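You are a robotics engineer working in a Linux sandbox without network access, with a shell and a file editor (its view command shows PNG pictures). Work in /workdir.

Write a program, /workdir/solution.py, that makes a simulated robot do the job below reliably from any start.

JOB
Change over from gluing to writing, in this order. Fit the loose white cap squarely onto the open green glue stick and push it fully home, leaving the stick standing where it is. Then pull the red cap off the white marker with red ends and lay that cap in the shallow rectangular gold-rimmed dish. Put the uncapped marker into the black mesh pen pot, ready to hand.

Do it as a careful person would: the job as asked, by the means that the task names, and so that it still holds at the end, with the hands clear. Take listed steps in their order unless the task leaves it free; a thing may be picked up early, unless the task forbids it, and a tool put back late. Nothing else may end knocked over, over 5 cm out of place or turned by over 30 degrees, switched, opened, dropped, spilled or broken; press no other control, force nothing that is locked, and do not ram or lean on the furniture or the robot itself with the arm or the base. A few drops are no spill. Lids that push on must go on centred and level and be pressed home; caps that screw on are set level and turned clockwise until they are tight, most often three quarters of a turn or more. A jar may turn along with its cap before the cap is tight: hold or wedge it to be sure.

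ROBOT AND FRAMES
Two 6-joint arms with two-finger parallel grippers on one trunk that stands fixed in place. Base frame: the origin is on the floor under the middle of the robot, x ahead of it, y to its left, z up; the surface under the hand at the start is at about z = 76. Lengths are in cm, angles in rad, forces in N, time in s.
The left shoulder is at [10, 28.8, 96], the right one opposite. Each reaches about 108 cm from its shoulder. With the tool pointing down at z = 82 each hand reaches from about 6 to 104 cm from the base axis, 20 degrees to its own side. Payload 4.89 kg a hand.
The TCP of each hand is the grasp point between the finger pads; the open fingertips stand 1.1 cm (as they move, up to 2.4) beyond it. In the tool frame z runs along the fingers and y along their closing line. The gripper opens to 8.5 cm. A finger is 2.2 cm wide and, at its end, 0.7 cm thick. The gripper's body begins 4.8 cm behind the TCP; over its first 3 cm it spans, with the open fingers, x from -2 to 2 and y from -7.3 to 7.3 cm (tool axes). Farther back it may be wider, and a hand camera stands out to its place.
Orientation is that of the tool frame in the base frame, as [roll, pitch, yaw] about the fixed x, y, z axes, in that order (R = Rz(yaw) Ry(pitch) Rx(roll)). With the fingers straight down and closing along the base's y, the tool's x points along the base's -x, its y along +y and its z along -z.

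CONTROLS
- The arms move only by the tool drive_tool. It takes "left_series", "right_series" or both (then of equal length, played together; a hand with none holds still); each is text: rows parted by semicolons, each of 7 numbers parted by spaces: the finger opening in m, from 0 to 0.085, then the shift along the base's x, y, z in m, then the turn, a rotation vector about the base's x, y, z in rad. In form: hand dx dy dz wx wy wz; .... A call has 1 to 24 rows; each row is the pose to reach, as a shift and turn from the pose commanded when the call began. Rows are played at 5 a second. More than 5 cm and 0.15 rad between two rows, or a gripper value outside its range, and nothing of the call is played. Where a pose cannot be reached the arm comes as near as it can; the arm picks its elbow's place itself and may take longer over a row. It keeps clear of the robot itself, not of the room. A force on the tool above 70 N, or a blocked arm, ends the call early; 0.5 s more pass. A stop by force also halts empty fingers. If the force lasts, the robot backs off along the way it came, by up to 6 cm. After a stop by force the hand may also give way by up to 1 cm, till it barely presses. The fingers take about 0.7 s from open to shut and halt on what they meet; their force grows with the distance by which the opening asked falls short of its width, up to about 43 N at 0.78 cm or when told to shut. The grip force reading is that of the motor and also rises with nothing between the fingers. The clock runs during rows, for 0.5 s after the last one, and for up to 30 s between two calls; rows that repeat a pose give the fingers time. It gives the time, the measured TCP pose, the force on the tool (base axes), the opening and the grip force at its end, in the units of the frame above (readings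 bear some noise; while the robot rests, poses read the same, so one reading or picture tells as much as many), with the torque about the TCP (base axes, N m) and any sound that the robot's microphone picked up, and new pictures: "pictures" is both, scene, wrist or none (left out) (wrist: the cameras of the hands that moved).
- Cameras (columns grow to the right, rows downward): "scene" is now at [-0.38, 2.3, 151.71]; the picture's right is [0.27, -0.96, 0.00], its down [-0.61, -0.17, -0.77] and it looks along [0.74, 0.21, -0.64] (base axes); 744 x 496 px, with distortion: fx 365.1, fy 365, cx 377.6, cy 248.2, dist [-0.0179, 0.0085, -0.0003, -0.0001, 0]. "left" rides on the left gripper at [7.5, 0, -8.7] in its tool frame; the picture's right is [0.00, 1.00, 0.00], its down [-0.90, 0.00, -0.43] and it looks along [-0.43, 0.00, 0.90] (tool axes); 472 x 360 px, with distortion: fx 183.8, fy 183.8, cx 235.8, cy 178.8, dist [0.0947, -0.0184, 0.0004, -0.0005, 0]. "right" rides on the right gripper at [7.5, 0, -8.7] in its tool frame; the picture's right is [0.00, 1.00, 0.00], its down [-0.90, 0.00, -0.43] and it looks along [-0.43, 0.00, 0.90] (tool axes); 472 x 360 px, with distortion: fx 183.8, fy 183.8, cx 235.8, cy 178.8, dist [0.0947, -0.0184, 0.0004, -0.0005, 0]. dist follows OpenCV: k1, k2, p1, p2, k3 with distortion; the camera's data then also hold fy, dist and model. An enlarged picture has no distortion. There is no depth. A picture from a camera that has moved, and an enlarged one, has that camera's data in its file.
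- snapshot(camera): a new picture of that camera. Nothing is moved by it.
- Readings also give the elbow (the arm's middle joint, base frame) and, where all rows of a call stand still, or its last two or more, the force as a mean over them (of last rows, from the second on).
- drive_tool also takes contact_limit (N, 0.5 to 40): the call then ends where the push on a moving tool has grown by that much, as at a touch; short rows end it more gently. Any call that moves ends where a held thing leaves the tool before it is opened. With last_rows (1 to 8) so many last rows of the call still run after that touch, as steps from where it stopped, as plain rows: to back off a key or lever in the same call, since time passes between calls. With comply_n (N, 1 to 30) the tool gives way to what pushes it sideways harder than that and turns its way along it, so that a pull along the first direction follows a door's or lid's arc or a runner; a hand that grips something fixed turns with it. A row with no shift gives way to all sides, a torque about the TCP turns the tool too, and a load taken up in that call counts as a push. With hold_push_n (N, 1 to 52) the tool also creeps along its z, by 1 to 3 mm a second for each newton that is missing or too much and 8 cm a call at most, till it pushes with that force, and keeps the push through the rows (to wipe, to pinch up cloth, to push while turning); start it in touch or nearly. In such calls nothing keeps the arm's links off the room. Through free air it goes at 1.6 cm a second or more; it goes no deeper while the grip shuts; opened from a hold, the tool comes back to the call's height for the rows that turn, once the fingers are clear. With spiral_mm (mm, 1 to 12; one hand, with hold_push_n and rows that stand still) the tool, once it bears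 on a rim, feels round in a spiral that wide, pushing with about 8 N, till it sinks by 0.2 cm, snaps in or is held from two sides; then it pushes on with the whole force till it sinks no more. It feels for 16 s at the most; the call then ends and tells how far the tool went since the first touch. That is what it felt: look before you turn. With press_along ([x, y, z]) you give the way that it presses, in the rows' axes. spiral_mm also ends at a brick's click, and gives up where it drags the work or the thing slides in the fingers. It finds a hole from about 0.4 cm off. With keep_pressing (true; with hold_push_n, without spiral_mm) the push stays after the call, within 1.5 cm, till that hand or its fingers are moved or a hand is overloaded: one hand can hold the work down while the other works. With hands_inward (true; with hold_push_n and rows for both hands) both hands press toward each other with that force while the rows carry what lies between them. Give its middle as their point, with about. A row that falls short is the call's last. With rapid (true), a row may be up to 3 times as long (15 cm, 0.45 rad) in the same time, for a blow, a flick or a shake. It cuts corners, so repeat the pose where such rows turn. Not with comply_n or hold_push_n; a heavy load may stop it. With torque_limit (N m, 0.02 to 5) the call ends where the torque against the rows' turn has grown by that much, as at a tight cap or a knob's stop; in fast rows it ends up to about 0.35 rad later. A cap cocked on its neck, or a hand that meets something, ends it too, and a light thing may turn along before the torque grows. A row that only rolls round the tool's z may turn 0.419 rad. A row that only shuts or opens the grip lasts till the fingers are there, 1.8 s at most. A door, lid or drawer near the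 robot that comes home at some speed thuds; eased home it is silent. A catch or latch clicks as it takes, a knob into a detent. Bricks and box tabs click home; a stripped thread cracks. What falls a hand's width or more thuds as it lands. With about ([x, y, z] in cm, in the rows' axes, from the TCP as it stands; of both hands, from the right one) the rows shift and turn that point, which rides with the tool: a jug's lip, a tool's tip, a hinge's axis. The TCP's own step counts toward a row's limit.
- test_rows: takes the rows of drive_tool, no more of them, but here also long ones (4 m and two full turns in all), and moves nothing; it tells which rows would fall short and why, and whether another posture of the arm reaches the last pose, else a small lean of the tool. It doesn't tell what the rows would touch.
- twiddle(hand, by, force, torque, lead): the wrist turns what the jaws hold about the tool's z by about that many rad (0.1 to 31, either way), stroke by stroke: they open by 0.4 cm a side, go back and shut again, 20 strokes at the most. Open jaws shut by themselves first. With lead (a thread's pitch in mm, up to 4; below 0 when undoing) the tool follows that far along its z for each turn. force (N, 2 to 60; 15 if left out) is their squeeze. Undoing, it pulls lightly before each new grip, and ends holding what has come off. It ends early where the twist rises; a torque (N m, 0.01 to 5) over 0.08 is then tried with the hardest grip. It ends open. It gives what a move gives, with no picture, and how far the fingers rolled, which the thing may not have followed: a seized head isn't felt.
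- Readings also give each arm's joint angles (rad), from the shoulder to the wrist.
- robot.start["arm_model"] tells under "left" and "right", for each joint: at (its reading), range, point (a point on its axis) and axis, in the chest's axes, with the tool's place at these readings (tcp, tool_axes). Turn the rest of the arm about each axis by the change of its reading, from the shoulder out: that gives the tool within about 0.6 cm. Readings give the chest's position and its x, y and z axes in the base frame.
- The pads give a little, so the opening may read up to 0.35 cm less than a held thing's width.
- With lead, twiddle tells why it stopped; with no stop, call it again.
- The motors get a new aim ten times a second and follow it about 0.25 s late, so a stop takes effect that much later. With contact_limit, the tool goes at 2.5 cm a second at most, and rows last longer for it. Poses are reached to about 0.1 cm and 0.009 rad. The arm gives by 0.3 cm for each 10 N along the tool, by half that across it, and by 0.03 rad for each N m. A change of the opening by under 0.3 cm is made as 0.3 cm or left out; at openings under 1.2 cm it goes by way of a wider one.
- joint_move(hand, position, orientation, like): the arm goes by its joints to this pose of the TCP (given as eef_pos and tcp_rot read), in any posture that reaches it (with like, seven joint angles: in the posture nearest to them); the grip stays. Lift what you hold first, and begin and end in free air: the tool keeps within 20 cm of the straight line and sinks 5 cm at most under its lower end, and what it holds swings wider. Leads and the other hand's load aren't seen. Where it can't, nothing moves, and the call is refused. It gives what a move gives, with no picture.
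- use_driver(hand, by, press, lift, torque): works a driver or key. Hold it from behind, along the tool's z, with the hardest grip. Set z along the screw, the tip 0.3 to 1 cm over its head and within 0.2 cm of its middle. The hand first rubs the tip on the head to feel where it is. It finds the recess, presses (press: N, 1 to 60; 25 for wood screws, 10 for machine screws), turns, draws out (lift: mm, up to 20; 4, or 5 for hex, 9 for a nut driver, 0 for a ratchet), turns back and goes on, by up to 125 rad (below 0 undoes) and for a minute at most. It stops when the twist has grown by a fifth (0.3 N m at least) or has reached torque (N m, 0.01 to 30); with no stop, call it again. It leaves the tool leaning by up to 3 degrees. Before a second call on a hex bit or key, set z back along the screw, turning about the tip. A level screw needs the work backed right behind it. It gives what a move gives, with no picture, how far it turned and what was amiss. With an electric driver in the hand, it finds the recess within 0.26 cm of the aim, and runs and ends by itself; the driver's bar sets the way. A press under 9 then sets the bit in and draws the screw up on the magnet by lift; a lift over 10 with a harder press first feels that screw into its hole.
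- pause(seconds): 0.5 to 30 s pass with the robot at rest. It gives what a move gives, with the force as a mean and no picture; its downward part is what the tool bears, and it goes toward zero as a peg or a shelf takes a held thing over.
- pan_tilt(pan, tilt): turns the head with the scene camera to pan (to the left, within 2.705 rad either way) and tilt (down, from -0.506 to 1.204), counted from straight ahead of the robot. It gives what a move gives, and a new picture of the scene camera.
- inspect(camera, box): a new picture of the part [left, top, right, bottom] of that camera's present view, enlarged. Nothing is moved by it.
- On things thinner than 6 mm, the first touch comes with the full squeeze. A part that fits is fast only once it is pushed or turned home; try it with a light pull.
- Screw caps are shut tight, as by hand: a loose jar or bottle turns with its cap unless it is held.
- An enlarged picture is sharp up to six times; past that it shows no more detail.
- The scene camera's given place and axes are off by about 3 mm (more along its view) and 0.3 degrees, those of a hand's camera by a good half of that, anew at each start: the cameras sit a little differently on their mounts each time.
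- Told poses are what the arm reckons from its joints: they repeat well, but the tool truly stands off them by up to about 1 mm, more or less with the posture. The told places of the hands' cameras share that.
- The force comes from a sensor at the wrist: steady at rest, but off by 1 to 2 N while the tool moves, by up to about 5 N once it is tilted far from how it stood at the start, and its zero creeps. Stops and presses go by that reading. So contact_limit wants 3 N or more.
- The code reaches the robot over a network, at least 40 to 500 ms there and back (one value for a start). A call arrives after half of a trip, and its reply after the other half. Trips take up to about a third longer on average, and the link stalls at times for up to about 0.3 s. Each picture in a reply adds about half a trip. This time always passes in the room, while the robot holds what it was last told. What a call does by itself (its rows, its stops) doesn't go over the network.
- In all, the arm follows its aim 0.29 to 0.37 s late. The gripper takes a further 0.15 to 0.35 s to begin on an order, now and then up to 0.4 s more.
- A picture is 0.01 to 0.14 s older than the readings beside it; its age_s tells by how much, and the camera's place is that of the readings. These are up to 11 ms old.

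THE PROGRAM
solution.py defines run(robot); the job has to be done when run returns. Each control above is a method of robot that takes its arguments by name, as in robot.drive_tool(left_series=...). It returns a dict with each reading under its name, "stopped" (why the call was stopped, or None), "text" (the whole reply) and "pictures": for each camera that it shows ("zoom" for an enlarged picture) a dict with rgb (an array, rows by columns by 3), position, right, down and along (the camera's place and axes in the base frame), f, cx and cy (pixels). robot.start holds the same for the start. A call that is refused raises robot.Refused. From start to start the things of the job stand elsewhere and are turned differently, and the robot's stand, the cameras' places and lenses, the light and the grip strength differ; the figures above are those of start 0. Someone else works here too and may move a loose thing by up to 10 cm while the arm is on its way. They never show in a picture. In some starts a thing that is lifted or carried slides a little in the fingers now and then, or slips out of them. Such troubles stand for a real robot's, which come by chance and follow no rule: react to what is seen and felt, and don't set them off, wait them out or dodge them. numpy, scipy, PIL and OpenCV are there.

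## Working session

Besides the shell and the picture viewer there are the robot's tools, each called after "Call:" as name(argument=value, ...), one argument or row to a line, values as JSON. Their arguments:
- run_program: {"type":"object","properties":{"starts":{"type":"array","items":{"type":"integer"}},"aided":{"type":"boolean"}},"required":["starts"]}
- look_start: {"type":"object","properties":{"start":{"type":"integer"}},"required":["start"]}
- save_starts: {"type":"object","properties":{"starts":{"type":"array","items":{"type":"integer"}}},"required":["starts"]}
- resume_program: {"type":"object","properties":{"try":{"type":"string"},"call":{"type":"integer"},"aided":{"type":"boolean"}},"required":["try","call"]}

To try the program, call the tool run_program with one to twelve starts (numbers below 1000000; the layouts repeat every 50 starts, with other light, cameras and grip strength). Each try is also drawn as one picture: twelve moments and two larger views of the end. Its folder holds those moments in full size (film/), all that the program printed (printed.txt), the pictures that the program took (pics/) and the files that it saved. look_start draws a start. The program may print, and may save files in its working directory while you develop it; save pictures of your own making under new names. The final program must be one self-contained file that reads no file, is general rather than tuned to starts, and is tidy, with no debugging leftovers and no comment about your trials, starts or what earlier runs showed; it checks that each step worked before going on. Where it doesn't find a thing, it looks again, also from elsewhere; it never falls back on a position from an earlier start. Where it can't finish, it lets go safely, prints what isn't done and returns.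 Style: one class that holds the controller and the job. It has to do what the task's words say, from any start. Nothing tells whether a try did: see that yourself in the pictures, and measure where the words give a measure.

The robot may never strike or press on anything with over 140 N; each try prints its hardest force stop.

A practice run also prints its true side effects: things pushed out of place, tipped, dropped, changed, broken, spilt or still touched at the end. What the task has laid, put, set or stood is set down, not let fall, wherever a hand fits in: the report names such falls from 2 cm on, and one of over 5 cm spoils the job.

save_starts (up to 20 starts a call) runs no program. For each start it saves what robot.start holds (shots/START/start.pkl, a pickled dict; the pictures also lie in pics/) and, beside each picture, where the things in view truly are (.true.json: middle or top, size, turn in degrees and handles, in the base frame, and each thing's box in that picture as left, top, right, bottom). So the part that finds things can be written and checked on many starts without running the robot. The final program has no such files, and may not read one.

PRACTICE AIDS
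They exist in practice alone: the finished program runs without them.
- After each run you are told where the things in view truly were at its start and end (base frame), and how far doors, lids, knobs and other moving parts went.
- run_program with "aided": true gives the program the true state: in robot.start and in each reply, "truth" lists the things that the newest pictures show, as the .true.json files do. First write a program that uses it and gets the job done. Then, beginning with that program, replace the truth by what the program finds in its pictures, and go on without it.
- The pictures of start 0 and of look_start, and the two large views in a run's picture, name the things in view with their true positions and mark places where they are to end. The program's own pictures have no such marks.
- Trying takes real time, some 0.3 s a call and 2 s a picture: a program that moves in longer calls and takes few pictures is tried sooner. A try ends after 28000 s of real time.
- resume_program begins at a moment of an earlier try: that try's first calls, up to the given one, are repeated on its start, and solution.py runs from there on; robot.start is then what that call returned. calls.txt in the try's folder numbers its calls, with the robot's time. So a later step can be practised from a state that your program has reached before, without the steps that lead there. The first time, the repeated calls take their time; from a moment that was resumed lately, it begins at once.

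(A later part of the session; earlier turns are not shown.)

```bash
cd /workdir; for r in 018 020; do sed -n '/def second/,/^CFG/p' runs/${r}_start17/solution.py | cut -c1-200; head -c 1800 runs/${r}_start17/printed.txt; done; cat runs/021_start17/printed.txt; cat runs/017_start17/printed.txt | head -12
```

```text
    def second(self, B):
        pitch = np.radians(27); H = 79.9
        b, r = self.bearing(B, 1.7)
        lim = self.longest(B, b, H, pitch, 0.85) - 0.3
        print('depth', lim - r)
        q0, q1 = (self.key(B, b, H, pitch, ro, lim) for ro in (0.15, 0.85))
        self.keys(B, [q0], 1.0); self.st(B, 'there')
        for i in range(8):
            self.keys(B, [q1, q0], 4); self.st(B, 'roll')
            if self.tv('red marker cap')[2] < 78.6 and self.T()['red marker cap']['tilt'] > 128: break
        for dr, h in ((0.3, 80.1), (0.6, 80.3), (0.9, 80.5), (1.2, 80.7), (1.2, 81.0), (1.2, 81.5)):
            self.keys(B, [self.key(B, b, h, pitch - 0.03, 0.15, lim + dr)]); self.st(B, 'lift')
        self.keys(B, [self.key(B, self.bearing(B, 6)[0], 83, pitch, 0.15, r - 1)], 1); self.st(B, 'end')
        self.zoomat(B, np.array([self.front + 2, self.wall + 4 * INWARD[B], 77.5]), 6)
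CFG = ((125.8, 0.7), (63.6, 3.0), (67.8, -5.5), 'left')
depth 1.3897276292592835
there nib (1.4 2.1 79.9) cap ('(1.4 2.0 79.1)', 119, -161.0)
roll nib (1.4 2.0 80.0) cap ('(1.4 2.0 79.1)', 122, -164.0)
roll nib (1.3 2.2 79.8) cap ('(1.6 2.3 78.5)', 133, 163.0)
lift nib (1.5 2.2 80.1) cap ('(1.8 2.4 78.6)', 140, 163.0)
lift nib (1.9 2.3 80.3) cap ('(2.1 2.4 78.6)', 147, 163.0)
lift nib (2.1 2.4 80.5) cap ('(2.3 2.6 78.6)', 151, 162.0)
lift nib (2.3 2.3 80.7) cap ('(2.5 2.4 78.6)', 153, 166.0)
lift nib (2.2 2.4 81.0) cap ('(2.4 2.4 78.6)', 152, 165.0)
lift nib (2.2 2.4 81.5) cap ('(1.7 1.7 78.2)', 120, -180.0)
end nib (-2.1 5.3 83.0) cap ('(1.7 1.7 78.2)', 120, -180.0)
    def second(self, B):
        pitch = np.radians(27); H = 79.7
        b, r = self.bearing(B, 1.7)
        lim = self.longest(B, b, H, pitch, 0.85)
        print('depth', lim - r)
        q0, q1 = (self.key(B, b, H, pitch, ro, lim) for ro in (0.15, 0.85))
        self.keys(B, [q0], 1.0); self.st(B, 'there')
        for i in range(8):
            self.keys(B, [q1, q0], 4); self.st(B, 'roll')
            if self.tv('red marker cap')[2] < 78.5 and self.T()['red marker cap']['tilt'] > 125: break
        for h in (79.6, 79.5, 79.4, 79.3, 79.2, 79.2):
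            far = self.longest(B, b, h, pitch, 0.15)
            self.keys(B, [self.key(B, b, h, pitch, 0.15)]); self.st(B, 'fwd ')
            self.keys(B, [self.key(B, b, h, pitch, 0.15, far - 0.5)]); self.st(B, 'back')
        self.keys(B, [self.key(B, b, 79.2, pitch, 0.15, far - 2.5)]); self.st(B, 'out')
        self.keys(B, [self.key(B, self.bearing(B, 6)[0], 83, pitch, 0.15, r - 1)], 1); self.st(B, 'end')
        self.zoomat(B, np.array([self.front + 2, self.wall + 4 * INWARD[B], 77.5]), 6)
CFG = ((125.8, 0.7), (63.6, 3.0), (67.8, -5.5), 'left')
depth 1.6653135667592807
there nib (1.6 2.2 79.8) cap ('(1.7 2.1 79.0)', 119, -161.0)
roll nib (1.6 2.3 79.7) cap ('(1.7 2.2 78.7)', 123, -164.0)
roll nib (1.6 2.2 79.7) cap ('(1.9 2.3 78.5)', 132, 161.0)
roll nib (1.6 2.1 79.7) cap ('(1.9 2.2 78.4)', 130, 165.0)
fwd  nib (1.9 2.5 79.6) cap ('(2.2 2.5 78.4)', 128, 163.0)
back nib (1.6 2.2 79.7) cap ('(2.0 2.3 78.4)', 126, 167.0)
fwd  nib (2.0 2.2 79.5) cap ('(2.3 2.4 78.3)', 125, 168.0)
back nib (1.6 2.1 79.6) cap ('(2.0 2.3 78.3)', 124, 167.0)
fwd  nib (1.9 2.4 79.3) cap ('(2.1 2.4 78.3)', 122, 167.0)
back nib (1.6 2.1 79.5) cap ('(1.9 2.2 78.3)', 123, 170.0)
fwd  nib (1.9 2.4 79.2) cap ('(2.1 2.4 78.3)', 122, 179.0)
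back nib (1.6 2.1 79.4) cap ('(1.9 2.2 78.3)', 121, -178.0)
fwd  nib (1.9 2.3 79.2) cap ('(2.0 2.3 78.3)', 122, 179.0)
back nib (1.5 2.3 79.3) cap ('(1.7 2.2 78.3)', 122, 174.0)
fwd  nib (1.9 2.2 79.1) cap ('(2.0 2.2 78.2)', 120, 177.0)
back nib (1.5 2.2 79.3) cap ('(1.7 2.2 78.3)', 122, 176.0)
out nib (-0.4 1.5 79.2) cap ('(1.8 1.9 78.2)', 118, -147.0)
end nib (-2.3 5.2 83.0) cap ('(1.8 1.9 78.2)', 118, -147.0)
start nib (1.6 2.0 79.7) cap ('(1.9 2.2 78.4)', 130, 165.0)
go nib (1.9 2.4 79.3) cap ('(2.2 2.5 78.3)', 121, 169.0)
go nib (1.4 2.1 79.2) cap ('(2.1 2.4 78.1)', 116, 175.0)
go nib (0.8 2.1 79.2) cap ('(2.1 2.4 78.1)', 116, 175.0)
go nib (0.9 1.9 79.8) cap ('(2.1 2.5 78.2)', 117, 173.0)
go nib (1.4 2.1 79.8) cap ('(2.7 2.5 77.4)', 90, -119.0)
go nib (2.0 2.3 79.7) cap ('(2.7 2.5 77.4)', 90, -119.0)
go nib (2.0 2.4 79.2) cap ('(2.7 2.5 77.4)', 90, -119.0)
go nib (1.9 2.3 78.8) cap ('(2.7 2.5 77.4)', 90, -119.0)
go nib (1.2 2.0 78.8) cap ('(2.7 2.5 77.4)', 90, -119.0)
go nib (0.5 1.8 79.1) cap ('(2.7 2.5 77.4)', 90, -119.0)
end nib (-2.2 5.2 83.0) cap ('(2.7 2.5 77.4)', 90, -119.0)
    6 hover [70.1  9.1 76.8]
   10 w 1.4 27.8 [-0.44  0.01  1.68]
   31 tail 1.4 [1.32 0.04 7.78]
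   36 cap 1.83 [1.32 0.1  7.79] cap [70.0, -2.2, 103.8] tilt 91 droop 0
   38 pop 0.8566437101346196 heard: pop
   39 gap 1 1.0394394050890803
   53 near [ 1.27 -0.01  7.74] cap [119.3, 7.0, 82.7] tilt 119 droop 12 model [1.44 0.   7.73]
depth 1.5524180881776886 [np.float64(2.0162852756776886), np.float64(1.8698009006776886)]
there nib (1.5 2.5 79.6) cap ('(1.6 2.4 78.8)', 120, -161.0)
roll nib (1.5 2.5 79.6) cap ('(1.6 2.5 78.7)', 122, -163.0)
roll nib (1.5 2.4 79.7) cap ('(1.8 2.6 78.4)', 130, 165.0)
sweep nib (1.7 3.2 79.6) cap ('(2.1 3.2 78.4)', 126, 161.0)
```

```bash
cd /workdir && ls && wc -l src/*.py && cat mk.sh lg.sh && cat src/a_head.py
```

```text
__pycache__
e1.py
e2.py
e3.py
e4.py
e5.py
lg.sh
lib0.py
mk.sh
mont.py
off.py
old
ov.py
pics
runs
shots
show.sh
solution.py
src
start0
t1.py
t10.py
t11.py
t12.py
t13.py
t14.py
t2.py
t3.py
t4.py
t5.py
t6.py
t7.py
t8.py
t9.py
tab.py
tru.py
v
  161 src/a_head.py
  234 src/b_motion.py
  291 src/c_vision.py
  113 src/d_grip.py
   67 src/d_rod.py
   69 src/e6.py
   34 src/e7.py
   78 src/e8.py
   10 src/e8b.py
   12 src/e9.py
   96 src/e_glue.py
    2 src/t_run.py
   18 src/t_tip.py
   53 src/x_dev.py
    6 src/z_resume.py
 1244 total
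#!/bin/bash
cd /workdir/src; cat a_head.py b_motion.py c_vision.py d_grip.py e_glue.py "$@" x_dev.py > ../solution.py; python3 -m py_compile ../solution.py
#!/bin/bash
# lg.sh pattern run...
p=$1; shift; for d in "$@"; do for r in runs/${d}*; do echo "== $r"; grep -E "$p" $r/log.txt | cut -c1-200; done; done
import itertools
from collections import namedtuple

import cv2
import numpy as np
from scipy.spatial.transform import Rotation

X, Y, Z = np.eye(3)
HANDS = ("left", "right")
OTHER = {"left": "right", "right": "left"}
INWARD = {"left": -1.0, "right": 1.0}
JOINTS = [0, 1, 3, 4, 5, 6]
CAMERA_AXES = ("right", "down", "along")

# Sizes in cm.
TABLE = 76.0
FINGERTIP = 2.35
FOREARM_R, WRIST_R = 6.0, 5.0
STICK_R, STICK_H, SEAT, CAPPED_H = 1.25, 8.3, 6.62, 9.35
LID_R, LID_H, LID_DOME = 1.3, 2.7, 0.22
MARKER_R, MARKER_L, BARREL_END = 0.7, 12.2, 9.55
CAP_R, CAP_L = 0.85, 3.7
POT_R, POT_H, POT_FLOOR = 4.0, 9.8, 0.7
DISH_HALF, DISH_CORNER, DISH_RIM, DISH_FLOOR = np.array([5.6, 7.9]), 1.5, 78.0, 76.6
HOVER = 10.0

# Holding the marker by its tail.
DIP = np.radians(12)  # the fingers point down by this much more than the marker
GAP = 1.04  # drawn out this far, the cap is off its seat and only hangs on the nose
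ROLLS = (0.15, 0.85)  # rolling the hand between these angles walks the cap off the nose
DEEP = 4.5  # how far past the dish's rim the nib goes where the arm allows

WOOD = np.array([0.15, -0.245])  # the table's red and blue over green, as logarithms


def unit(v):
    v = np.asarray(v, float)
    return v / np.linalg.norm(v)


def heading(angle, slope=0.0):
    """Unit vector at this azimuth that points down by slope."""
    return np.array([np.cos(angle) * np.cos(slope), np.sin(angle) * np.cos(slope), -np.sin(slope)])


def azimuth(v):
    return np.arctan2(v[1], v[0])


def turn(vector):
    return cv2.Rodrigues(np.asarray(vector, float))[0]


def turn_between(start, end):
    return Rotation.from_matrix(end @ start.T).as_rotvec()


def frame(z, x):
    """Axes with this z and with x as near as may be to the given one."""
    z = unit(z)
    x = unit(x - z * np.dot(x, z))
    return np.column_stack([x, np.cross(z, x), z])


def compose(outer, inner):
    """A pose (place, axes) given within another, in the frame of that other."""
    return outer[0] + outer[1] @ inner[0], outer[1] @ inner[1]


def inverse(pose):
    return -pose[0] @ pose[1], pose[1].T


def at_height(xy, z):
    return np.array([xy[0], xy[1], z], float)


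def beads(start, end, radius, count):
    """Spheres (x, y, z, r) in a row."""
    return np.column_stack([np.linspace(start, end, count), np.full(count, radius)])


def project(picture, points):
    """Pixels of points in a camera's picture."""
    rays = np.atleast_2d(points) - picture["position"]
    flat = np.column_stack([rays @ picture["right"], rays @ picture["down"]])
    flat /= np.maximum(rays @ picture["along"], 1.0)[:, None]
    if picture.get("dist") is not None:
        square = np.minimum((flat ** 2).sum(axis=1, keepdims=True), 3.0)
        flat *= 1 + picture["dist"][0] * square + picture["dist"][1] * square ** 2
    return flat * picture["f"] + [picture["cx"], picture["cy"]]


def circle(count):
    return np.array([heading(angle) for angle in np.linspace(0.01, 2 * np.pi + 0.01, count, endpoint=False)])


RING = circle(24)
Part = namedtuple("Part", "colour outline margin heights radii")
Kind = namedtuple("Kind", "parts radius length postures least_match")


def drum(colour, start, end, radius, end_radius=None, margin=0.4):
    """A round part along a thing's z, with points on its outline and on a margin around it."""
    end_radius = end_radius or radius
    outline, wider = (np.vstack([(radius + m) * RING + (start - m) * Z, (end_radius + m) * RING + (end + m) * Z])
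                      for m in (0, margin))
    return Part(colour, outline, wider, (start, end), (radius, end_radius))


def tray(colour):
    """The dish's opening as such a part."""
    corners = np.sign(RING) * [*(DISH_HALF - DISH_CORNER), 0]
    return Part(colour, corners + (DISH_CORNER - 0.2) * RING, corners + (DISH_CORNER + 1.0) * RING, (), ())


def strokes(segments):
    """Points about 0.25 cm apart on straight edges, and the edges' directions there."""
    rows = [[*point, *unit(end - start)] for start, end in np.array(segments)
            for point in np.linspace(start, end, 4 + int(np.linalg.norm(end - start) / 0.25))[1:-1]]
    return np.hsplit(np.array(rows), 2)


def pad_edges():
    """The edges of the open fingers' pads that a hand's camera sees, in the tool's frame."""
    tip, base, near, far, face, inner, outer = 0.91, -2.55, 1.01, -0.93, 4.24, 4.47, 5.03
    side = [(near, inner, tip), (near, outer, tip), (near, outer, base), (near, inner, base), (near, inner, tip)]
    rim = [(near, face, tip), (far, face, tip), (far, face, base)]
    one = np.array([*zip(side, side[1:]), *zip(rim, rim[1:])])
    return strokes([*one, *one * [1, -1, 1]])


def lying(radius, span, floor=TABLE):
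    """Postures (height, axes) of a round thing on its side."""
    return [(floor + radius, frame(heading(angle), Z)) for angle in np.arange(0, span - 0.1, np.pi / 12)]


UPRIGHT = [(TABLE, np.eye(3))]
LID_POSTURES = UPRIGHT + [(TABLE + LID_H, frame(-Z, X))] + lying(LID_R, 2 * np.pi)[::2]
BODY = [drum("teal", 1.25, SEAT, STICK_R), drum("pale", 0, 1.25, STICK_R)]
TOP = [drum("pale", SEAT, 7.6, 1.0), drum("pale", 7.6, STICK_H - 0.1, 0.86)]
BARREL = [drum("pale", 1.3, BARREL_END, MARKER_R), drum("red", 0, 1.3, MARKER_R)]
NOSE = [drum("red", BARREL_END, 10.7, 0.53), drum("red", 10.7, MARKER_L, 0.5, 0.08)]
KINDS = {
    "stick": Kind(BODY + TOP, STICK_R, STICK_H, UPRIGHT, 0.3),
    "capped stick": Kind(BODY + [drum("pale", SEAT, CAPPED_H - LID_DOME, LID_R)], LID_R, CAPPED_H, UPRIGHT, 0.3),
    "lid": Kind([drum("pale", 0, LID_H - LID_DOME, LID_R, margin=0.7), drum("grey", -0.01, 0, 1.0, margin=0)],
                LID_R, LID_H, UPRIGHT, 0.5),
    "marker": Kind([drum("red", BARREL_END, BARREL_END + CAP_L, CAP_R)] + BARREL, CAP_R, BARREL_END + CAP_L,
                   lying(0.75, 2 * np.pi), 0.4),
    "bare marker": Kind(BARREL + NOSE, MARKER_R, MARKER_L, lying(MARKER_R, 2 * np.pi), 0.4),
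    "cap": Kind([drum("red", 0, CAP_L, CAP_R)], CAP_R, CAP_L, lying(CAP_R, np.pi), 0.5),
    "pot": Kind([drum("dark", 0, POT_H, POT_R, margin=0.7)], POT_R, POT_H, UPRIGHT, 0.4),
    "dish": Kind([tray("grey")], 0.0, 0.0, [(DISH_RIM, np.eye(3))], 0.4),
}


class Trouble(Exception):
    """A step did not work."""
```

```bash
cd /workdir && cat src/b_motion.py
```

```text
class Job:
    def __init__(self, robot):
        self.robot = robot
        self.last = robot.start
        self.opening = {hand: 8.5 for hand in HANDS}
        self.things = {}  # poses of the things that stand or lie free, by name
        self.held = {}  # for a hand: the name of what it holds and its pose in the tool's frame
        self.heard = ""
        pictures = robot.start["pictures"]
        self.grey = {camera: self.balance(picture) for camera, picture in pictures.items()}
        self.mounts = {hand: self.carried(pictures[hand], inverse(self.pose(hand))) for hand in HANDS}
        self.mount_error = {hand: self.calibrate(hand, pictures[hand]) for hand in HANDS}
        self.head = pictures["scene"]
        model = robot.start["arm_model"]["right"]
        points = np.array(model["point"])[JOINTS]
        across = unit(model["axis"][1])
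        self.limits = np.array(model["range"])[JOINTS]
        self.root = points[0] + np.round(robot.start["chest position"])
        self.upper = np.linalg.norm(np.cross(points[2] - points[1], across))
        self.fore = np.linalg.norm(np.cross(points[3] - points[2], across))
        self.fore_offset = (points[3] - points[0]) @ across
        self.offset = (points[4] - points[0]) @ across
        self.knuckle = abs((points[5] - points[4]) @ unit(model["axis"][5]))
        self.tool = (model["tcp"] - points[4]) @ unit(model["tool_axes"][2])

    # ---- kinematics: the left arm is the mirror image of the right one ----

    def chain(self, hand, q):
        """Tool pose and the points shoulder, elbow, wrist 1, 2 and 3 at joint angles q."""
        ahead, side = heading(q[0]), heading(q[0] + np.pi / 2)
        shoulder = self.root + self.fore_offset * side
        elbow = shoulder + self.upper * (np.sin(q[1]) * ahead + np.cos(q[1]) * Z)
        wrist1 = elbow + self.fore * (np.sin(q[1] + q[2]) * ahead + np.cos(q[1] + q[2]) * Z)
        wrist2 = wrist1 + (self.offset - self.fore_offset) * side
        pitch = q[3] - q[1] - q[2]
        knuckle = np.cos(pitch) * ahead + np.sin(pitch) * Z
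        z = np.sin(q[4]) * (np.sin(pitch) * ahead - np.cos(pitch) * Z) + np.cos(q[4]) * side
        x = -np.cos(q[5]) * knuckle - np.sin(q[5]) * np.cross(z, knuckle)
        wrist3 = wrist2 + self.knuckle * knuckle
        mirror = np.array([1.0, INWARD[hand], 1.0])
        points = np.array([shoulder, elbow, wrist1, wrist2, wrist3]) * mirror
        return (wrist3 + self.tool * z) * mirror, frame(z * mirror, x * mirror), points

    def solve(self, hand, p, R, bend=0.09):
        """Joint angles for a tool pose, with the elbow up and bent by at least bend; else None."""
        mirror = np.array([1.0, INWARD[hand], 1.0])
        z, x = R[:, 2] * mirror, R[:, 0] * mirror
        wrist3 = p * mirror - self.tool * z - self.root
        swing = azimuth(wrist3) - np.arcsin(min(1.0, self.offset / np.hypot(*wrist3[:2])))
        ahead, side = heading(swing), heading(swing + np.pi / 2)
        yaw = np.arccos(np.clip(z @ side, -1, 1))
        pitch = np.arctan2(z @ ahead, -z[2])
        knuckle = np.cos(pitch) * ahead + np.sin(pitch) * Z
        wrist1 = wrist3 - self.knuckle * knuckle
        out, up = wrist1 @ ahead, wrist1[2]
        cosine = (out ** 2 + up ** 2 - self.upper ** 2 - self.fore ** 2) / (2 * self.upper * self.fore)
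        if not -1 < cosine <= np.cos(bend) or np.sin(yaw) < 0.3:
            return None
        elbow = np.arccos(cosine)
        lift = np.arctan2(out, up) - np.arctan2(self.fore * np.sin(elbow), self.upper + self.fore * cosine)
        roll = np.arctan2(-x @ np.cross(z, knuckle), -x @ knuckle)
        q = np.array([swing, lift, elbow, pitch + lift + elbow, yaw, roll])
        return q if np.all((q > self.limits[:, 0] + 0.02) & (q < self.limits[:, 1] - 0.02)) else None

    def pose(self, hand):
        angles = self.last[hand + "_tcp_rot"]
        return np.array(self.last[hand + "_eef_pos"]), Rotation.from_euler("xyz", angles).as_matrix()

    def joints(self, hand):
        return np.array(self.last[hand + "_joint angles"])[JOINTS]

    def shoulder(self, hand):
        return self.root * [1.0, INWARD[hand], 1.0]

    def outward(self, hand, point):
        """Azimuth from this arm's shoulder to a point."""
        return azimuth(point - self.shoulder(hand))

    # ---- clearance ----

    def hand_spheres(self, hand, p, R, opening=None):
        half = (self.opening[hand] if opening is None else opening) / 2
        rows = [beads([0, 0, -11.5], [0, 0, -self.tool], 4.2, 6),
                beads([4.0, 0, -9.7], [8.0, 0, -9.7], 2.6, 3)]
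        for s in (-1, 1):
            rows += [beads([x, s * (half + 0.45), 1.85], [x, s * (half + 0.7), -1.5], 0.55, 4) for x in (-0.6, 0.6)]
            rows += [beads([0, s * (half + 1.0), -3.0], [0, s * (4.7 + 0.22 * half), -6.6], 1.6, 4),
                     beads([0, 0, -6.8], [0, s * (4.4 + 0.22 * half), -7.5], 2.0, 4)]
        if hand in self.held:
            name, (foot, axes) = self.held[hand]
            rows.append(beads(foot + 0.5 * axes[:, 2], foot + KINDS[name].length * axes[:, 2],
                              KINDS[name].radius, 10))
        spheres = np.vstack(rows)
        return np.column_stack([spheres[:, :3] @ R.T + p, spheres[:, 3]])

    def arm_spheres(self, hand, q, opening=None):
        p, R, (shoulder, elbow, wrist1, wrist2, wrist3) = self.chain(hand, q)
        side = unit(wrist2 - wrist1)
        return np.vstack([beads(shoulder + 13 * side, elbow + 13 * side, 7.0, 9),
                          beads(elbow, wrist1, FOREARM_R, 21),
                          beads(wrist1, wrist2, WRIST_R, 6),
                          beads(wrist2, wrist3, WRIST_R, 5),
                          self.hand_spheres(hand, p, R, opening)])

    def posts(self, skip):
        """The things on the table as upright cylinders (x, y, radius, top)."""
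        rows = [[0, 0, 0, 0]]
        for name, (p, R) in self.things.items():
            if name not in skip:
                radius, length, lean = KINDS[name].radius, KINDS[name].length, np.hypot(*R[:2, 2])
                for x, y, z in np.linspace(p, p + length * R[:, 2], 2 + int(length * lean)):
                    rows.append([x, y, radius, z + radius * lean])
        return np.array(rows)

    def clearance(self, spheres, skip=(), floor=-100.0):
        """Least gap between spheres and the things on the table, and a floor at this height."""
        posts = self.posts(skip)
        aside = np.linalg.norm(spheres[:, None, :2] - posts[:, :2], axis=2) - posts[:, 2]
        above = spheres[:, None, 2] - posts[:, 3]
        gaps = np.hypot(np.maximum(aside, 0), np.maximum(above, 0)) + np.minimum(np.maximum(aside, above), 0)
        return np.min(np.minimum(gaps.min(axis=1), spheres[:, 2] - floor) - spheres[:, 3])

    @staticmethod
    def apart(one, two):
        distance = np.linalg.norm(one[:, None, :3] - two[None, :, :3], axis=2)
        return np.min(distance - one[:, None, 3] - two[None, :, 3])

    # ---- motion ----

    def call(self, name, **arguments):
        reply = getattr(self.robot, name)(**arguments)
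        if "left_eef_pos" in reply:
            self.last = reply
        self.heard += "".join(line for line in reply["text"].splitlines() if "heard" in line)
        return reply

    def play(self, paths, may_stop=False, **options):
        """Drive the hands through lists of poses, one pose a row."""
        total, done = max(len(path) for path in paths.values()), 0
        while done < total:
            base = {hand: self.pose(hand) for hand in paths}
            rows = []
            while len(rows) < 24 and done < total:
                row = {}
                for hand, path in paths.items():
                    p, R = path[min(done, len(path) - 1)]
                    row[hand] = [self.opening[hand] / 100, *(p - base[hand][0]) / 100, *turn_between(base[hand][1], R)]
                if max(np.linalg.norm(values[4:]) for values in row.values()) > 2.0:
                    break
                rows.append(row)
                done += 1
            series = {hand + "_series": ";".join(" ".join("%.5f" % v for v in row[hand]) for row in rows)
                      for hand in paths}
            reply = self.call("drive_tool", pictures="none", **series, **options)
            if reply["stopped"]:
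                if may_stop and "left the tool" not in reply["stopped"]:
                    break
                raise Trouble(reply["stopped"])
        return reply

    @staticmethod
    def sample(curve, step=4.0, swivel=0.125):
        """Poses along curve(0..1), easing in and out, no farther apart than step and swivel."""
        marks = np.linspace(0, 1, 41)
        poses = [curve(u) for u in marks]
        cost = np.cumsum([0] + [max(np.linalg.norm(a[0] - b[0]) / step,
                                    np.linalg.norm(turn_between(a[1], b[1])) / swivel, 1e-6)
                                for a, b in zip(poses, poses[1:])])
        count = int(np.ceil(cost[-1])) + 2
        pace = np.minimum(1, np.minimum(np.arange(1, count + 1), np.arange(count, 0, -1)) / 2.5)
        return [curve(u) for u in np.interp(np.cumsum(pace) / pace.sum() * cost[-1], cost, marks)]

    def line(self, start, end, step=4.0, swivel=0.125):
        spin = turn_between(start[1], end[1])
        return self.sample(lambda u: (start[0] + u * (end[0] - start[0]), turn(u * spin) @ start[1]), step, swivel)

    def arc(self, hand, start, end, step=4.0, swivel=0.125):
        return self.sample(lambda u: self.chain(hand, start + u * (end - start))[:2], step, swivel)

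    def move(self, hand, p, R=None, step=3.0, swivel=0.125, **options):
        now = self.pose(hand)
        return self.play({hand: self.line(now, (p, now[1] if R is None else R), step, swivel)}, **options)

    def shift(self, hand, by, step=3.0, **options):
        return self.move(hand, self.pose(hand)[0] + by, step=step, **options)

    def fingers(self, hand, opening):
        self.opening[hand] = opening
        self.play({hand: [self.pose(hand)]}, may_stop=True)
        return self.last[hand + "_width"]

    def raised(self, hand, q, rise):
        """Joint angles with the tool higher by rise, drawn toward the shoulder as far as that takes."""
        p, R, _ = self.chain(hand, q)
        back = -heading(self.outward(hand, p))
        found = (self.solve(hand, p + rise * Z + draw * back, R, 0.3) for draw in range(0, 40, 3))
        return next((angles for angles in found if angles is not None), q)

    def travel(self, hand, p, R, step=4.0, swivel=0.125):
        """Go to a pose in free air by the joints, on a way that clears the things and the other arm."""
        start, goal = self.joints(hand), self.solve(hand, p, R)
        if goal is None:
            raise Trouble("a pose is out of the %s arm's reach" % hand)
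        other = self.arm_spheres(OTHER[hand], self.joints(OTHER[hand]))

        def room(q):
            spheres = self.arm_spheres(hand, q)
            return min(self.clearance(spheres, floor=TABLE + 3), self.apart(spheres, other))

        def least_room(way):
            return min(room(q) for a, b in zip(way, way[1:])
                       for q in np.linspace(a, b, 3 + int(np.abs(b - a).max() / 0.08)))

        ways = [[start, goal]]
        for rise in (6, 14, 24):
            first, second = self.raised(hand, start, rise), self.raised(hand, goal, rise)
            ways += [[start, first, goal], [start, second, goal], [start, first, second, goal]]
        for inward in (0.2, 0.45):
            aside = np.array([inward, 0, 0, 0, 0, 0])
            ways.append([start, self.raised(hand, start, 10) - aside, self.raised(hand, goal, 10) - aside, goal])
        needed = min(2.5, room(start) - 0.2, room(goal) - 0.2)
        way = next((way for way in ways if least_room(way) >= needed), None)
        if way is None:
            way = max(ways, key=least_room)
            if least_room(way) < min(needed, 0.5):
                raise Trouble("there is no clear way for the %s arm" % hand)
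        path = [pose for a, b in zip(way, way[1:]) for pose in self.arc(hand, a, b, step, swivel)]
        self.play({hand: path[:-1] + [(p, R)]})

    def park(self, hand):
        spot = np.array([36.0, -66.0 * INWARD[hand], 112.0])
        if np.linalg.norm(self.pose(hand)[0] - spot) > 2:
            self.travel(hand, spot, frame(-Z, -X))
```

```bash
cd /workdir && cat src/c_vision.py
```

```text
    # ---- seeing ----

    @staticmethod
    def tones(picture):
        """Red over green, blue over green and brightness of each pixel, as logarithms."""
        logs = np.log(cv2.GaussianBlur(picture["rgb"].astype(np.float32), (0, 0), 0.7) + 4)
        return np.dstack([logs[..., 0] - logs[..., 1], logs[..., 2] - logs[..., 1], logs.mean(axis=2)])

    @staticmethod
    def pixels(image, places):
        """An image's values at these places; zero outside of it."""
        return cv2.remap(image, np.float32(places)[:, None], None, cv2.INTER_LINEAR)[:, 0]

    def balance(self, picture):
        """The tones that grey has in this camera, at the brightness of the wooden table."""
        spots = np.array([[x, y, TABLE] for x in range(46, 110, 2) for y in range(-60, 70, 2)])
        samples = self.pixels(self.tones(picture), project(picture, spots))
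        wood = np.array([0.18, -0.28, 0.0])
        for spread in (0.15, 0.08, 0.05):
            wood = np.median(samples[np.hypot(*(samples[:, :2] - wood[:2]).T) < spread], axis=0)
        return wood - [*WOOD, 0]

    def classify(self, camera, picture):
        """Add to a picture its tones and how well each pixel matches each colour, from -1 to 1."""
        tones = self.tones(picture) - self.grey[camera].astype(np.float32)
        red, blue, light = np.moveaxis(tones, 2, 0)
        wood = np.hypot(red - WOOD[0], blue - WOOD[1]) < 0.07
        if wood.mean() > 0.15:
            light = light - np.percentile(light[wood], 60)
        tint = np.hypot(red, blue)
        scores = {"red": (red - 1.5 * np.abs(blue) - 0.3) / 0.15,
                  "teal": np.minimum(-red - 0.03 - np.maximum(blue + 0.12, 0) * 0.7, 0.12 - blue) / 0.08,
                  "pale": np.minimum((0.165 - np.hypot(red - 0.015, blue + 0.025)) / 0.04, (light + 1.1) / 0.15),
                  "grey": np.minimum((0.22 - tint) / 0.08, (light + 1.3) / 0.2),
                  "dark": np.minimum((-0.2 - light) / 0.12, (0.4 - tint) / 0.08)}
        return dict(picture, tones=tones, colours={name: np.clip(score, -1, 1) for name, score in scores.items()})

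    @staticmethod
    def carried(picture, pose):
        """A camera's data, with its place and axes carried along by a pose."""
        axes = {axis: pose[1] @ picture[axis] for axis in CAMERA_AXES}
        return dict(picture, position=pose[0] + pose[1] @ picture["position"], **axes)

    def look(self, camera, points=None):
        """A classified picture of all that a camera sees, or an enlarged one of these points."""
        if points is None:
            picture = self.call("snapshot", camera=camera)["pictures"][camera]
        else:
            view = self.head if camera == "scene" else self.carried(self.mounts[camera], self.pose(camera))
            size = np.array(view["rgb"].shape[1::-1])
            pixels = project(view, points)
            half = size / 2 * np.clip(np.max((np.ptp(pixels, axis=0) + 24) / size), 1 / 6, 0.8)
            middle = np.clip((pixels.min(axis=0) + pixels.max(axis=0)) / 2, half, size - half)
            box = [int(edge) for edge in (*(middle - half), *(middle + half))]
            picture = self.call("inspect", camera=camera, box=box)["pictures"]["zoom"]
        if camera in HANDS:
            picture = dict(picture, position=picture["position"] + self.pose(camera)[1] @ self.mount_error[camera])
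        return self.classify(camera, picture)

    def calibrate(self, hand, picture):
        """How far a hand's camera sits off its told place, in the tool's frame, judged by the open fingers."""
        picture, pose = self.classify(hand, picture), self.pose(hand)
        for blur in (0.14, 0.05):
            score = self.edge_scorer(pad_edges(), pose, picture, blur)
            pose = self.climb(score, pose, (X, Y, Z), (), 0.0, blur, 0.004)
        return (self.pose(hand)[0] - pose[0]) @ pose[1]

    @staticmethod
    def outline(name, pose):
        return np.vstack([part.outline for part in KINDS[name].parts]) @ pose[1].T + pose[0]

    @staticmethod
    def paint(image, pixels, value):
        cv2.fillConvexPoly(image, cv2.convexHull(np.round(16 * pixels).astype(np.int32)), value, cv2.LINE_8, 4)

    def match(self, name, pose, picture, hidden=()):
        """How well a thing's colours at a pose explain a picture: the score and the most that it could be."""
        p, R = pose
        eye = (picture["position"] - p) @ R
        parts = sorted(KINDS[name].parts, key=lambda part: -np.linalg.norm(part.outline.mean(axis=0) - eye))
        margins = [project(picture, part.margin @ R.T + p) for part in parts]
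        outlines = [project(picture, part.outline @ R.T + p) for part in parts]
        low = np.maximum(np.vstack(margins).min(axis=0).astype(int), 0)
        high = np.minimum(np.vstack(margins).max(axis=0).astype(int) + 2, picture["rgb"].shape[1::-1])
        if np.any(high <= low):
            return 0.0, 1.0
        labels = np.zeros((high - low)[::-1], np.uint8)
        for label, pixels in enumerate(margins + outlines + [project(picture, points) for points in hidden], 1):
            self.paint(labels, pixels - low, label)
        score, most = 0.0, 1 + 0.15 * cv2.contourArea(cv2.convexHull(np.float32(np.vstack(outlines))))
        for label, part in enumerate(parts, 1):
            colour = picture["colours"][part.colour][low[1]:high[1], low[0]:high[0]]
            inside = colour[labels == label + len(parts)]
            score += inside.sum() - 1.5 * np.maximum(colour[labels == label], 0).sum()
            most += np.abs(inside).sum()
        return 1.15 * score, most

    def edges(self, name, pose, picture, hidden):
        """Points on those edges of a round thing that show, and the edges' directions, in its own frame."""
        p, R = pose
        eye, parts, ring = (picture["position"] - p) @ R, KINDS[name].parts, circle(48)
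        points, tangents = strokes([
            np.outer(part.radii, heading(azimuth(eye) + side)) + np.outer(part.heights, Z) for part in parts
            for side in np.array([1, -1]) * np.arccos(min(1.0, part.radii[0] / np.hypot(*eye[:2])))])
        rims = [radius * ring + height * Z for part in parts for height, radius in zip(part.heights, part.radii)]
        points, tangents = np.vstack([points] + rims), np.vstack([tangents] + [np.cross(Z, ring)] * len(rims))
        rays = (eye - points) / np.linalg.norm(eye - points, axis=1, keepdims=True)
        x, y, z = np.moveaxis(points[:, None] + np.geomspace(0.05, 14, 40)[:, None] * rays[:, None], 2, 0)
        covered = sum(np.hypot(x, y) < np.interp(z, part.heights, part.radii, 0, 0) - 0.01 for part in parts)
        free = np.ones(picture["rgb"].shape[:2], np.float32)
        for other in hidden:
            self.paint(free, project(picture, other), 0)
        free = self.pixels(cv2.erode(free, np.ones((7, 7))), project(picture, points @ R.T + p))
        shown = ~covered.any(axis=1) & (free > 0.5)
        return points[shown], tangents[shown]

    def edge_scorer(self, edges, pose, picture, blur):
        """A function that tells how much evidence a picture gives for these edges at a pose near this one."""
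        points, tangents = edges
        if len(points) < 10:
            return lambda _: 0.0
        before, after = (project(picture, (points + reach * tangents) @ pose[1].T + pose[0]) for reach in (0, 0.05))
        normals = (after - before)[:, ::-1] * [1, -1] / (np.linalg.norm(after - before, axis=1, keepdims=True) + 1e-9)
        sigma = max(0.7, blur * picture["f"] / np.linalg.norm(pose[0] - picture["position"]))
        smooth = cv2.GaussianBlur(picture["tones"] * np.float32([1, 1, 0.3]), (0, 0), sigma)
        slopes = [2.5 * sigma * slope for slope in np.gradient(smooth, axis=(1, 0))]

        def score(trial):
            pixels = project(picture, points @ trial[1].T + trial[0])
            rightward, downward = (self.pixels(slope, pixels) for slope in slopes)
            across = np.linalg.norm(rightward * normals[:, :1] + downward * normals[:, 1:], axis=1)
            along = np.linalg.norm(rightward * normals[:, 1:] - downward * normals[:, :1], axis=1)
            step = np.maximum(across - along, 0)
            return np.sum(step / (step + 0.07) - 0.2)
        return score

    @staticmethod
    def climb(score, pose, shifts, turns, half, step, finest):
        """Shift a thing along the given axes, and turn it about the point half along its z, to its best score."""
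        moves = np.array([[*v, 0, 0, 0] for v in shifts] + [[0, 0, 0, *v / (half or 6.0)] for v in turns])

        def moved(amounts):
            move = amounts @ moves
            R = turn(move[3:]) @ pose[1]
            return pose[0] + move[:3] + half * (pose[1] - R)[:, 2], R

        axes = np.eye(len(moves))
        single = [sign * axis for axis in axes for sign in (1, -1)]
        double = [a * s + b * t for a, b in itertools.combinations(axes, 2) for s in (0.7, -0.7) for t in (0.7, -0.7)]
        best, value = np.zeros(len(moves)), score(pose)
        for _ in range(120):
            for ways in (single, double):
                trials = [(score(moved(best + step * way)), best + step * way) for way in ways]
                result, amounts = max(trials, key=lambda trial: trial[0], default=(value, best))
                if result > value:
                    best, value = amounts, result
                    break
            else:
                step /= 2
                if step < finest:
                    break
        return moved(best)

    def fit(self, name, pose, pictures, shifts=(X, Y), turns=(), hidden=(), guesses=()):
        """Fit a thing to pictures by its colours and its edges; gives its pose and the two scores."""
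        def colours(trial):
            return np.sum([self.match(name, trial, picture, hidden) for picture in pictures], axis=0)

        def climb(score, start, step, finest):
            return self.climb(score, start, shifts, turns, KINDS[name].length / 2, step, finest)

        def evidence(near, blur):
            scorers = [self.edge_scorer(self.edges(name, near, picture, hidden), near, picture, blur)
                       for picture in pictures]
            return lambda trial: sum(scorer(trial) for scorer in scorers)

        if guesses:
            pose = max(guesses, key=evidence(pose, 0.05))
        else:
            pose = climb(lambda trial: colours(trial)[0], pose, 0.5, 0.03)
        if name in ("pot", "dish"):
            return pose, np.divide(*colours(pose)), 0.0
        for blur in (0.05 if guesses else 0.1, 0.035):
            score = evidence(pose, blur)
            pose = climb(score, pose, blur, blur / 10)
        return pose, np.divide(*colours(pose)), score(pose)

    def finger_outlines(self, hand):
        """Corners of the finger pads, with the rim of shade that they throw on what they hold."""
        p, R = self.pose(hand)
        half = self.last[hand + "_width"] / 2
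        corners = np.array(list(itertools.product((-1.1, 1.1), (0.85 * half, half + 0.8), (-4.0, FINGERTIP))))
        return [(corners * [1, side, 1]) @ R.T + p for side in (1, -1)]

    def check_hold(self, hand, picture=None, hidden=()):
        """Measure how a thing lies between the fingers; gives how far it is from where it was taken to be."""
        name, before = self.held[hand][0], self.in_hand(hand)
        x, y, z = self.pose(hand)[1].T
        picture = picture or self.look(hand, self.outline(name, before))
        hidden = [*hidden, *self.finger_outlines(hand)]
        if "marker" in name:
            pose = self.fit(name, before, [picture], (x, z), [y], hidden)[0]
        else:
            guesses = [(before[0] + a * x + b * z, before[1])
                       for a in np.arange(-0.7, 0.71, 0.05) for b in np.arange(-1.2, 1.21, 0.1)]
            pose = self.fit(name, before, [picture], (x, z), (), hidden, guesses)[0]
        self.held[hand] = name, compose(inverse(self.pose(hand)), pose)
        return np.linalg.norm(self.outline(name, pose) - self.outline(name, before), axis=1).max()

    def candidates(self, name, picture, zone, hidden, count=4):
        """A thing's likeliest poses in a zone (x from, x to, y from, y to)."""
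        part = KINDS[name].parts[0]
        key, pitch = part.outline.mean(axis=0), max(0.8, np.ptp(part.outline[:, 0]) / 6)
        grid = np.array(list(itertools.product(np.arange(*zone[:2], pitch), np.arange(*zone[2:], pitch), [0])))
        found = []
        for height, R in KINDS[name].postures:
            spots = grid + (height + (R @ key)[2]) * Z
            for spot in spots[self.pixels(picture["colours"][part.colour], project(picture, spots)) > 0]:
                found.append((np.divide(*self.match(name, (spot - R @ key, R), picture, hidden)), len(found), spot, R))
        kept = []
        for _, _, spot, R in sorted(found, reverse=True):
            if len(kept) < count and all(np.linalg.norm(spot - other) > 4 * pitch for other, _ in kept):
                kept.append((spot, R))
        return [(spot - R @ key, R) for spot, R in kept]

    def others(self, name):
        """Outlines of the other solid things, whose pixels say nothing about this one."""
        known = {**self.things, **{self.held[hand][0]: self.in_hand(hand) for hand in self.held}}
        return [self.outline(other, pose) for other, pose in known.items() if other not in (name, "pot", "dish")]

    def measure(self, name, camera, pose):
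        """Fit a resting thing near this pose to an enlarged picture, and note it if it matches."""
        picture, starts = self.look(camera, self.outline(name, pose)), [pose]
        if name == "lid":
            starts = [(at_height(pose[0] + LID_H / 2 * (pose[1] - R)[:, 2], height), R) for height, R in LID_POSTURES]
        fits = [self.fit(name, (p, R), [picture], (X, Y), [Z] if name == "dish" or abs(R[2, 2]) < 0.5 else [],
                         self.others(name)) for p, R in starts]
        # A lid counts as showing its mouth only where the bore's edge is plain to see.
        shows_foot = [(picture["position"] - p) @ R[:, 2] < 0 for (p, R), _, _ in fits]
        pose, quality, _ = fits[np.argmax([fit[2] - 22 * foot for fit, foot in zip(fits, shows_foot)])]
        self.fitted = pose, quality, _
        if quality > KINDS[name].least_match:
            self.things[name] = pose
        return quality > KINDS[name].least_match

    def find(self, name, camera, zone):
        poses = self.candidates(name, self.look(camera), zone, self.others(name))
        return any(self.measure(name, camera, pose) for pose in poses)

    def look_from_above(self, hand, point):
        """Bring an empty hand's camera over a point, or as near to it as the arm reaches."""
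        self.park(OTHER[hand])
        bearing = self.outward(hand, point)
        for pitch in np.radians([90, 75, 60, 45]):
            R = frame(heading(bearing, pitch), -heading(bearing) if pitch > 1.4 else Z)
            p = at_height(point, 96) - 38 * np.cos(pitch) * heading(bearing)
            if self.solve(hand, p, R, 0.25) is not None:
                self.opening[hand] = 8.5
                return self.travel(hand, p, R)
        raise Trouble("the %s hand cannot look at that place" % hand)

    def locate(self, name):
        """Search for a thing with the head's camera, then with those of the empty hands."""
        zone = (100, 142, -25, 25) if name == "dish" else (34, 108, -66, 66)
        self.things.pop(name, None)
        if self.find(name, "scene", zone):
            return
        for x, y in [(112, 0)] if name == "dish" else [(58, 28), (84, 20), (84, -20), (58, -28), (56, 0)]:
            hand = "left" if y > 0 else "right"
            if not self.held:
                self.look_from_above(hand, np.array([x, y, TABLE]))
                if self.find(name, hand, zone):
                    return self.park(hand)
        raise Trouble("the %s is not to be seen" % name)

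    def survey(self, *names):
        for hand in HANDS:
            self.park(hand)
        self.head = self.call("pan_tilt", pan=0.0, tilt=0.75)["pictures"]["scene"]
        self.things.clear()
        for name in names:
            self.locate(name)

    def confirm(self, name, hand):
        """Measure a thing anew with a hand's camera; gives how far it is from where it was taken to be."""
        before = self.things[name]
        zone = np.add.outer(before[0][:2], np.array([-1, 1]) * (14 + KINDS[name].length)).ravel()
        if not (self.measure(name, hand, before) or self.find(name, hand, zone)):
            raise Trouble("the %s is no longer where it was" % name)
        return np.linalg.norm(self.outline(name, self.things[name]) - self.outline(name, before), axis=1).max()
```

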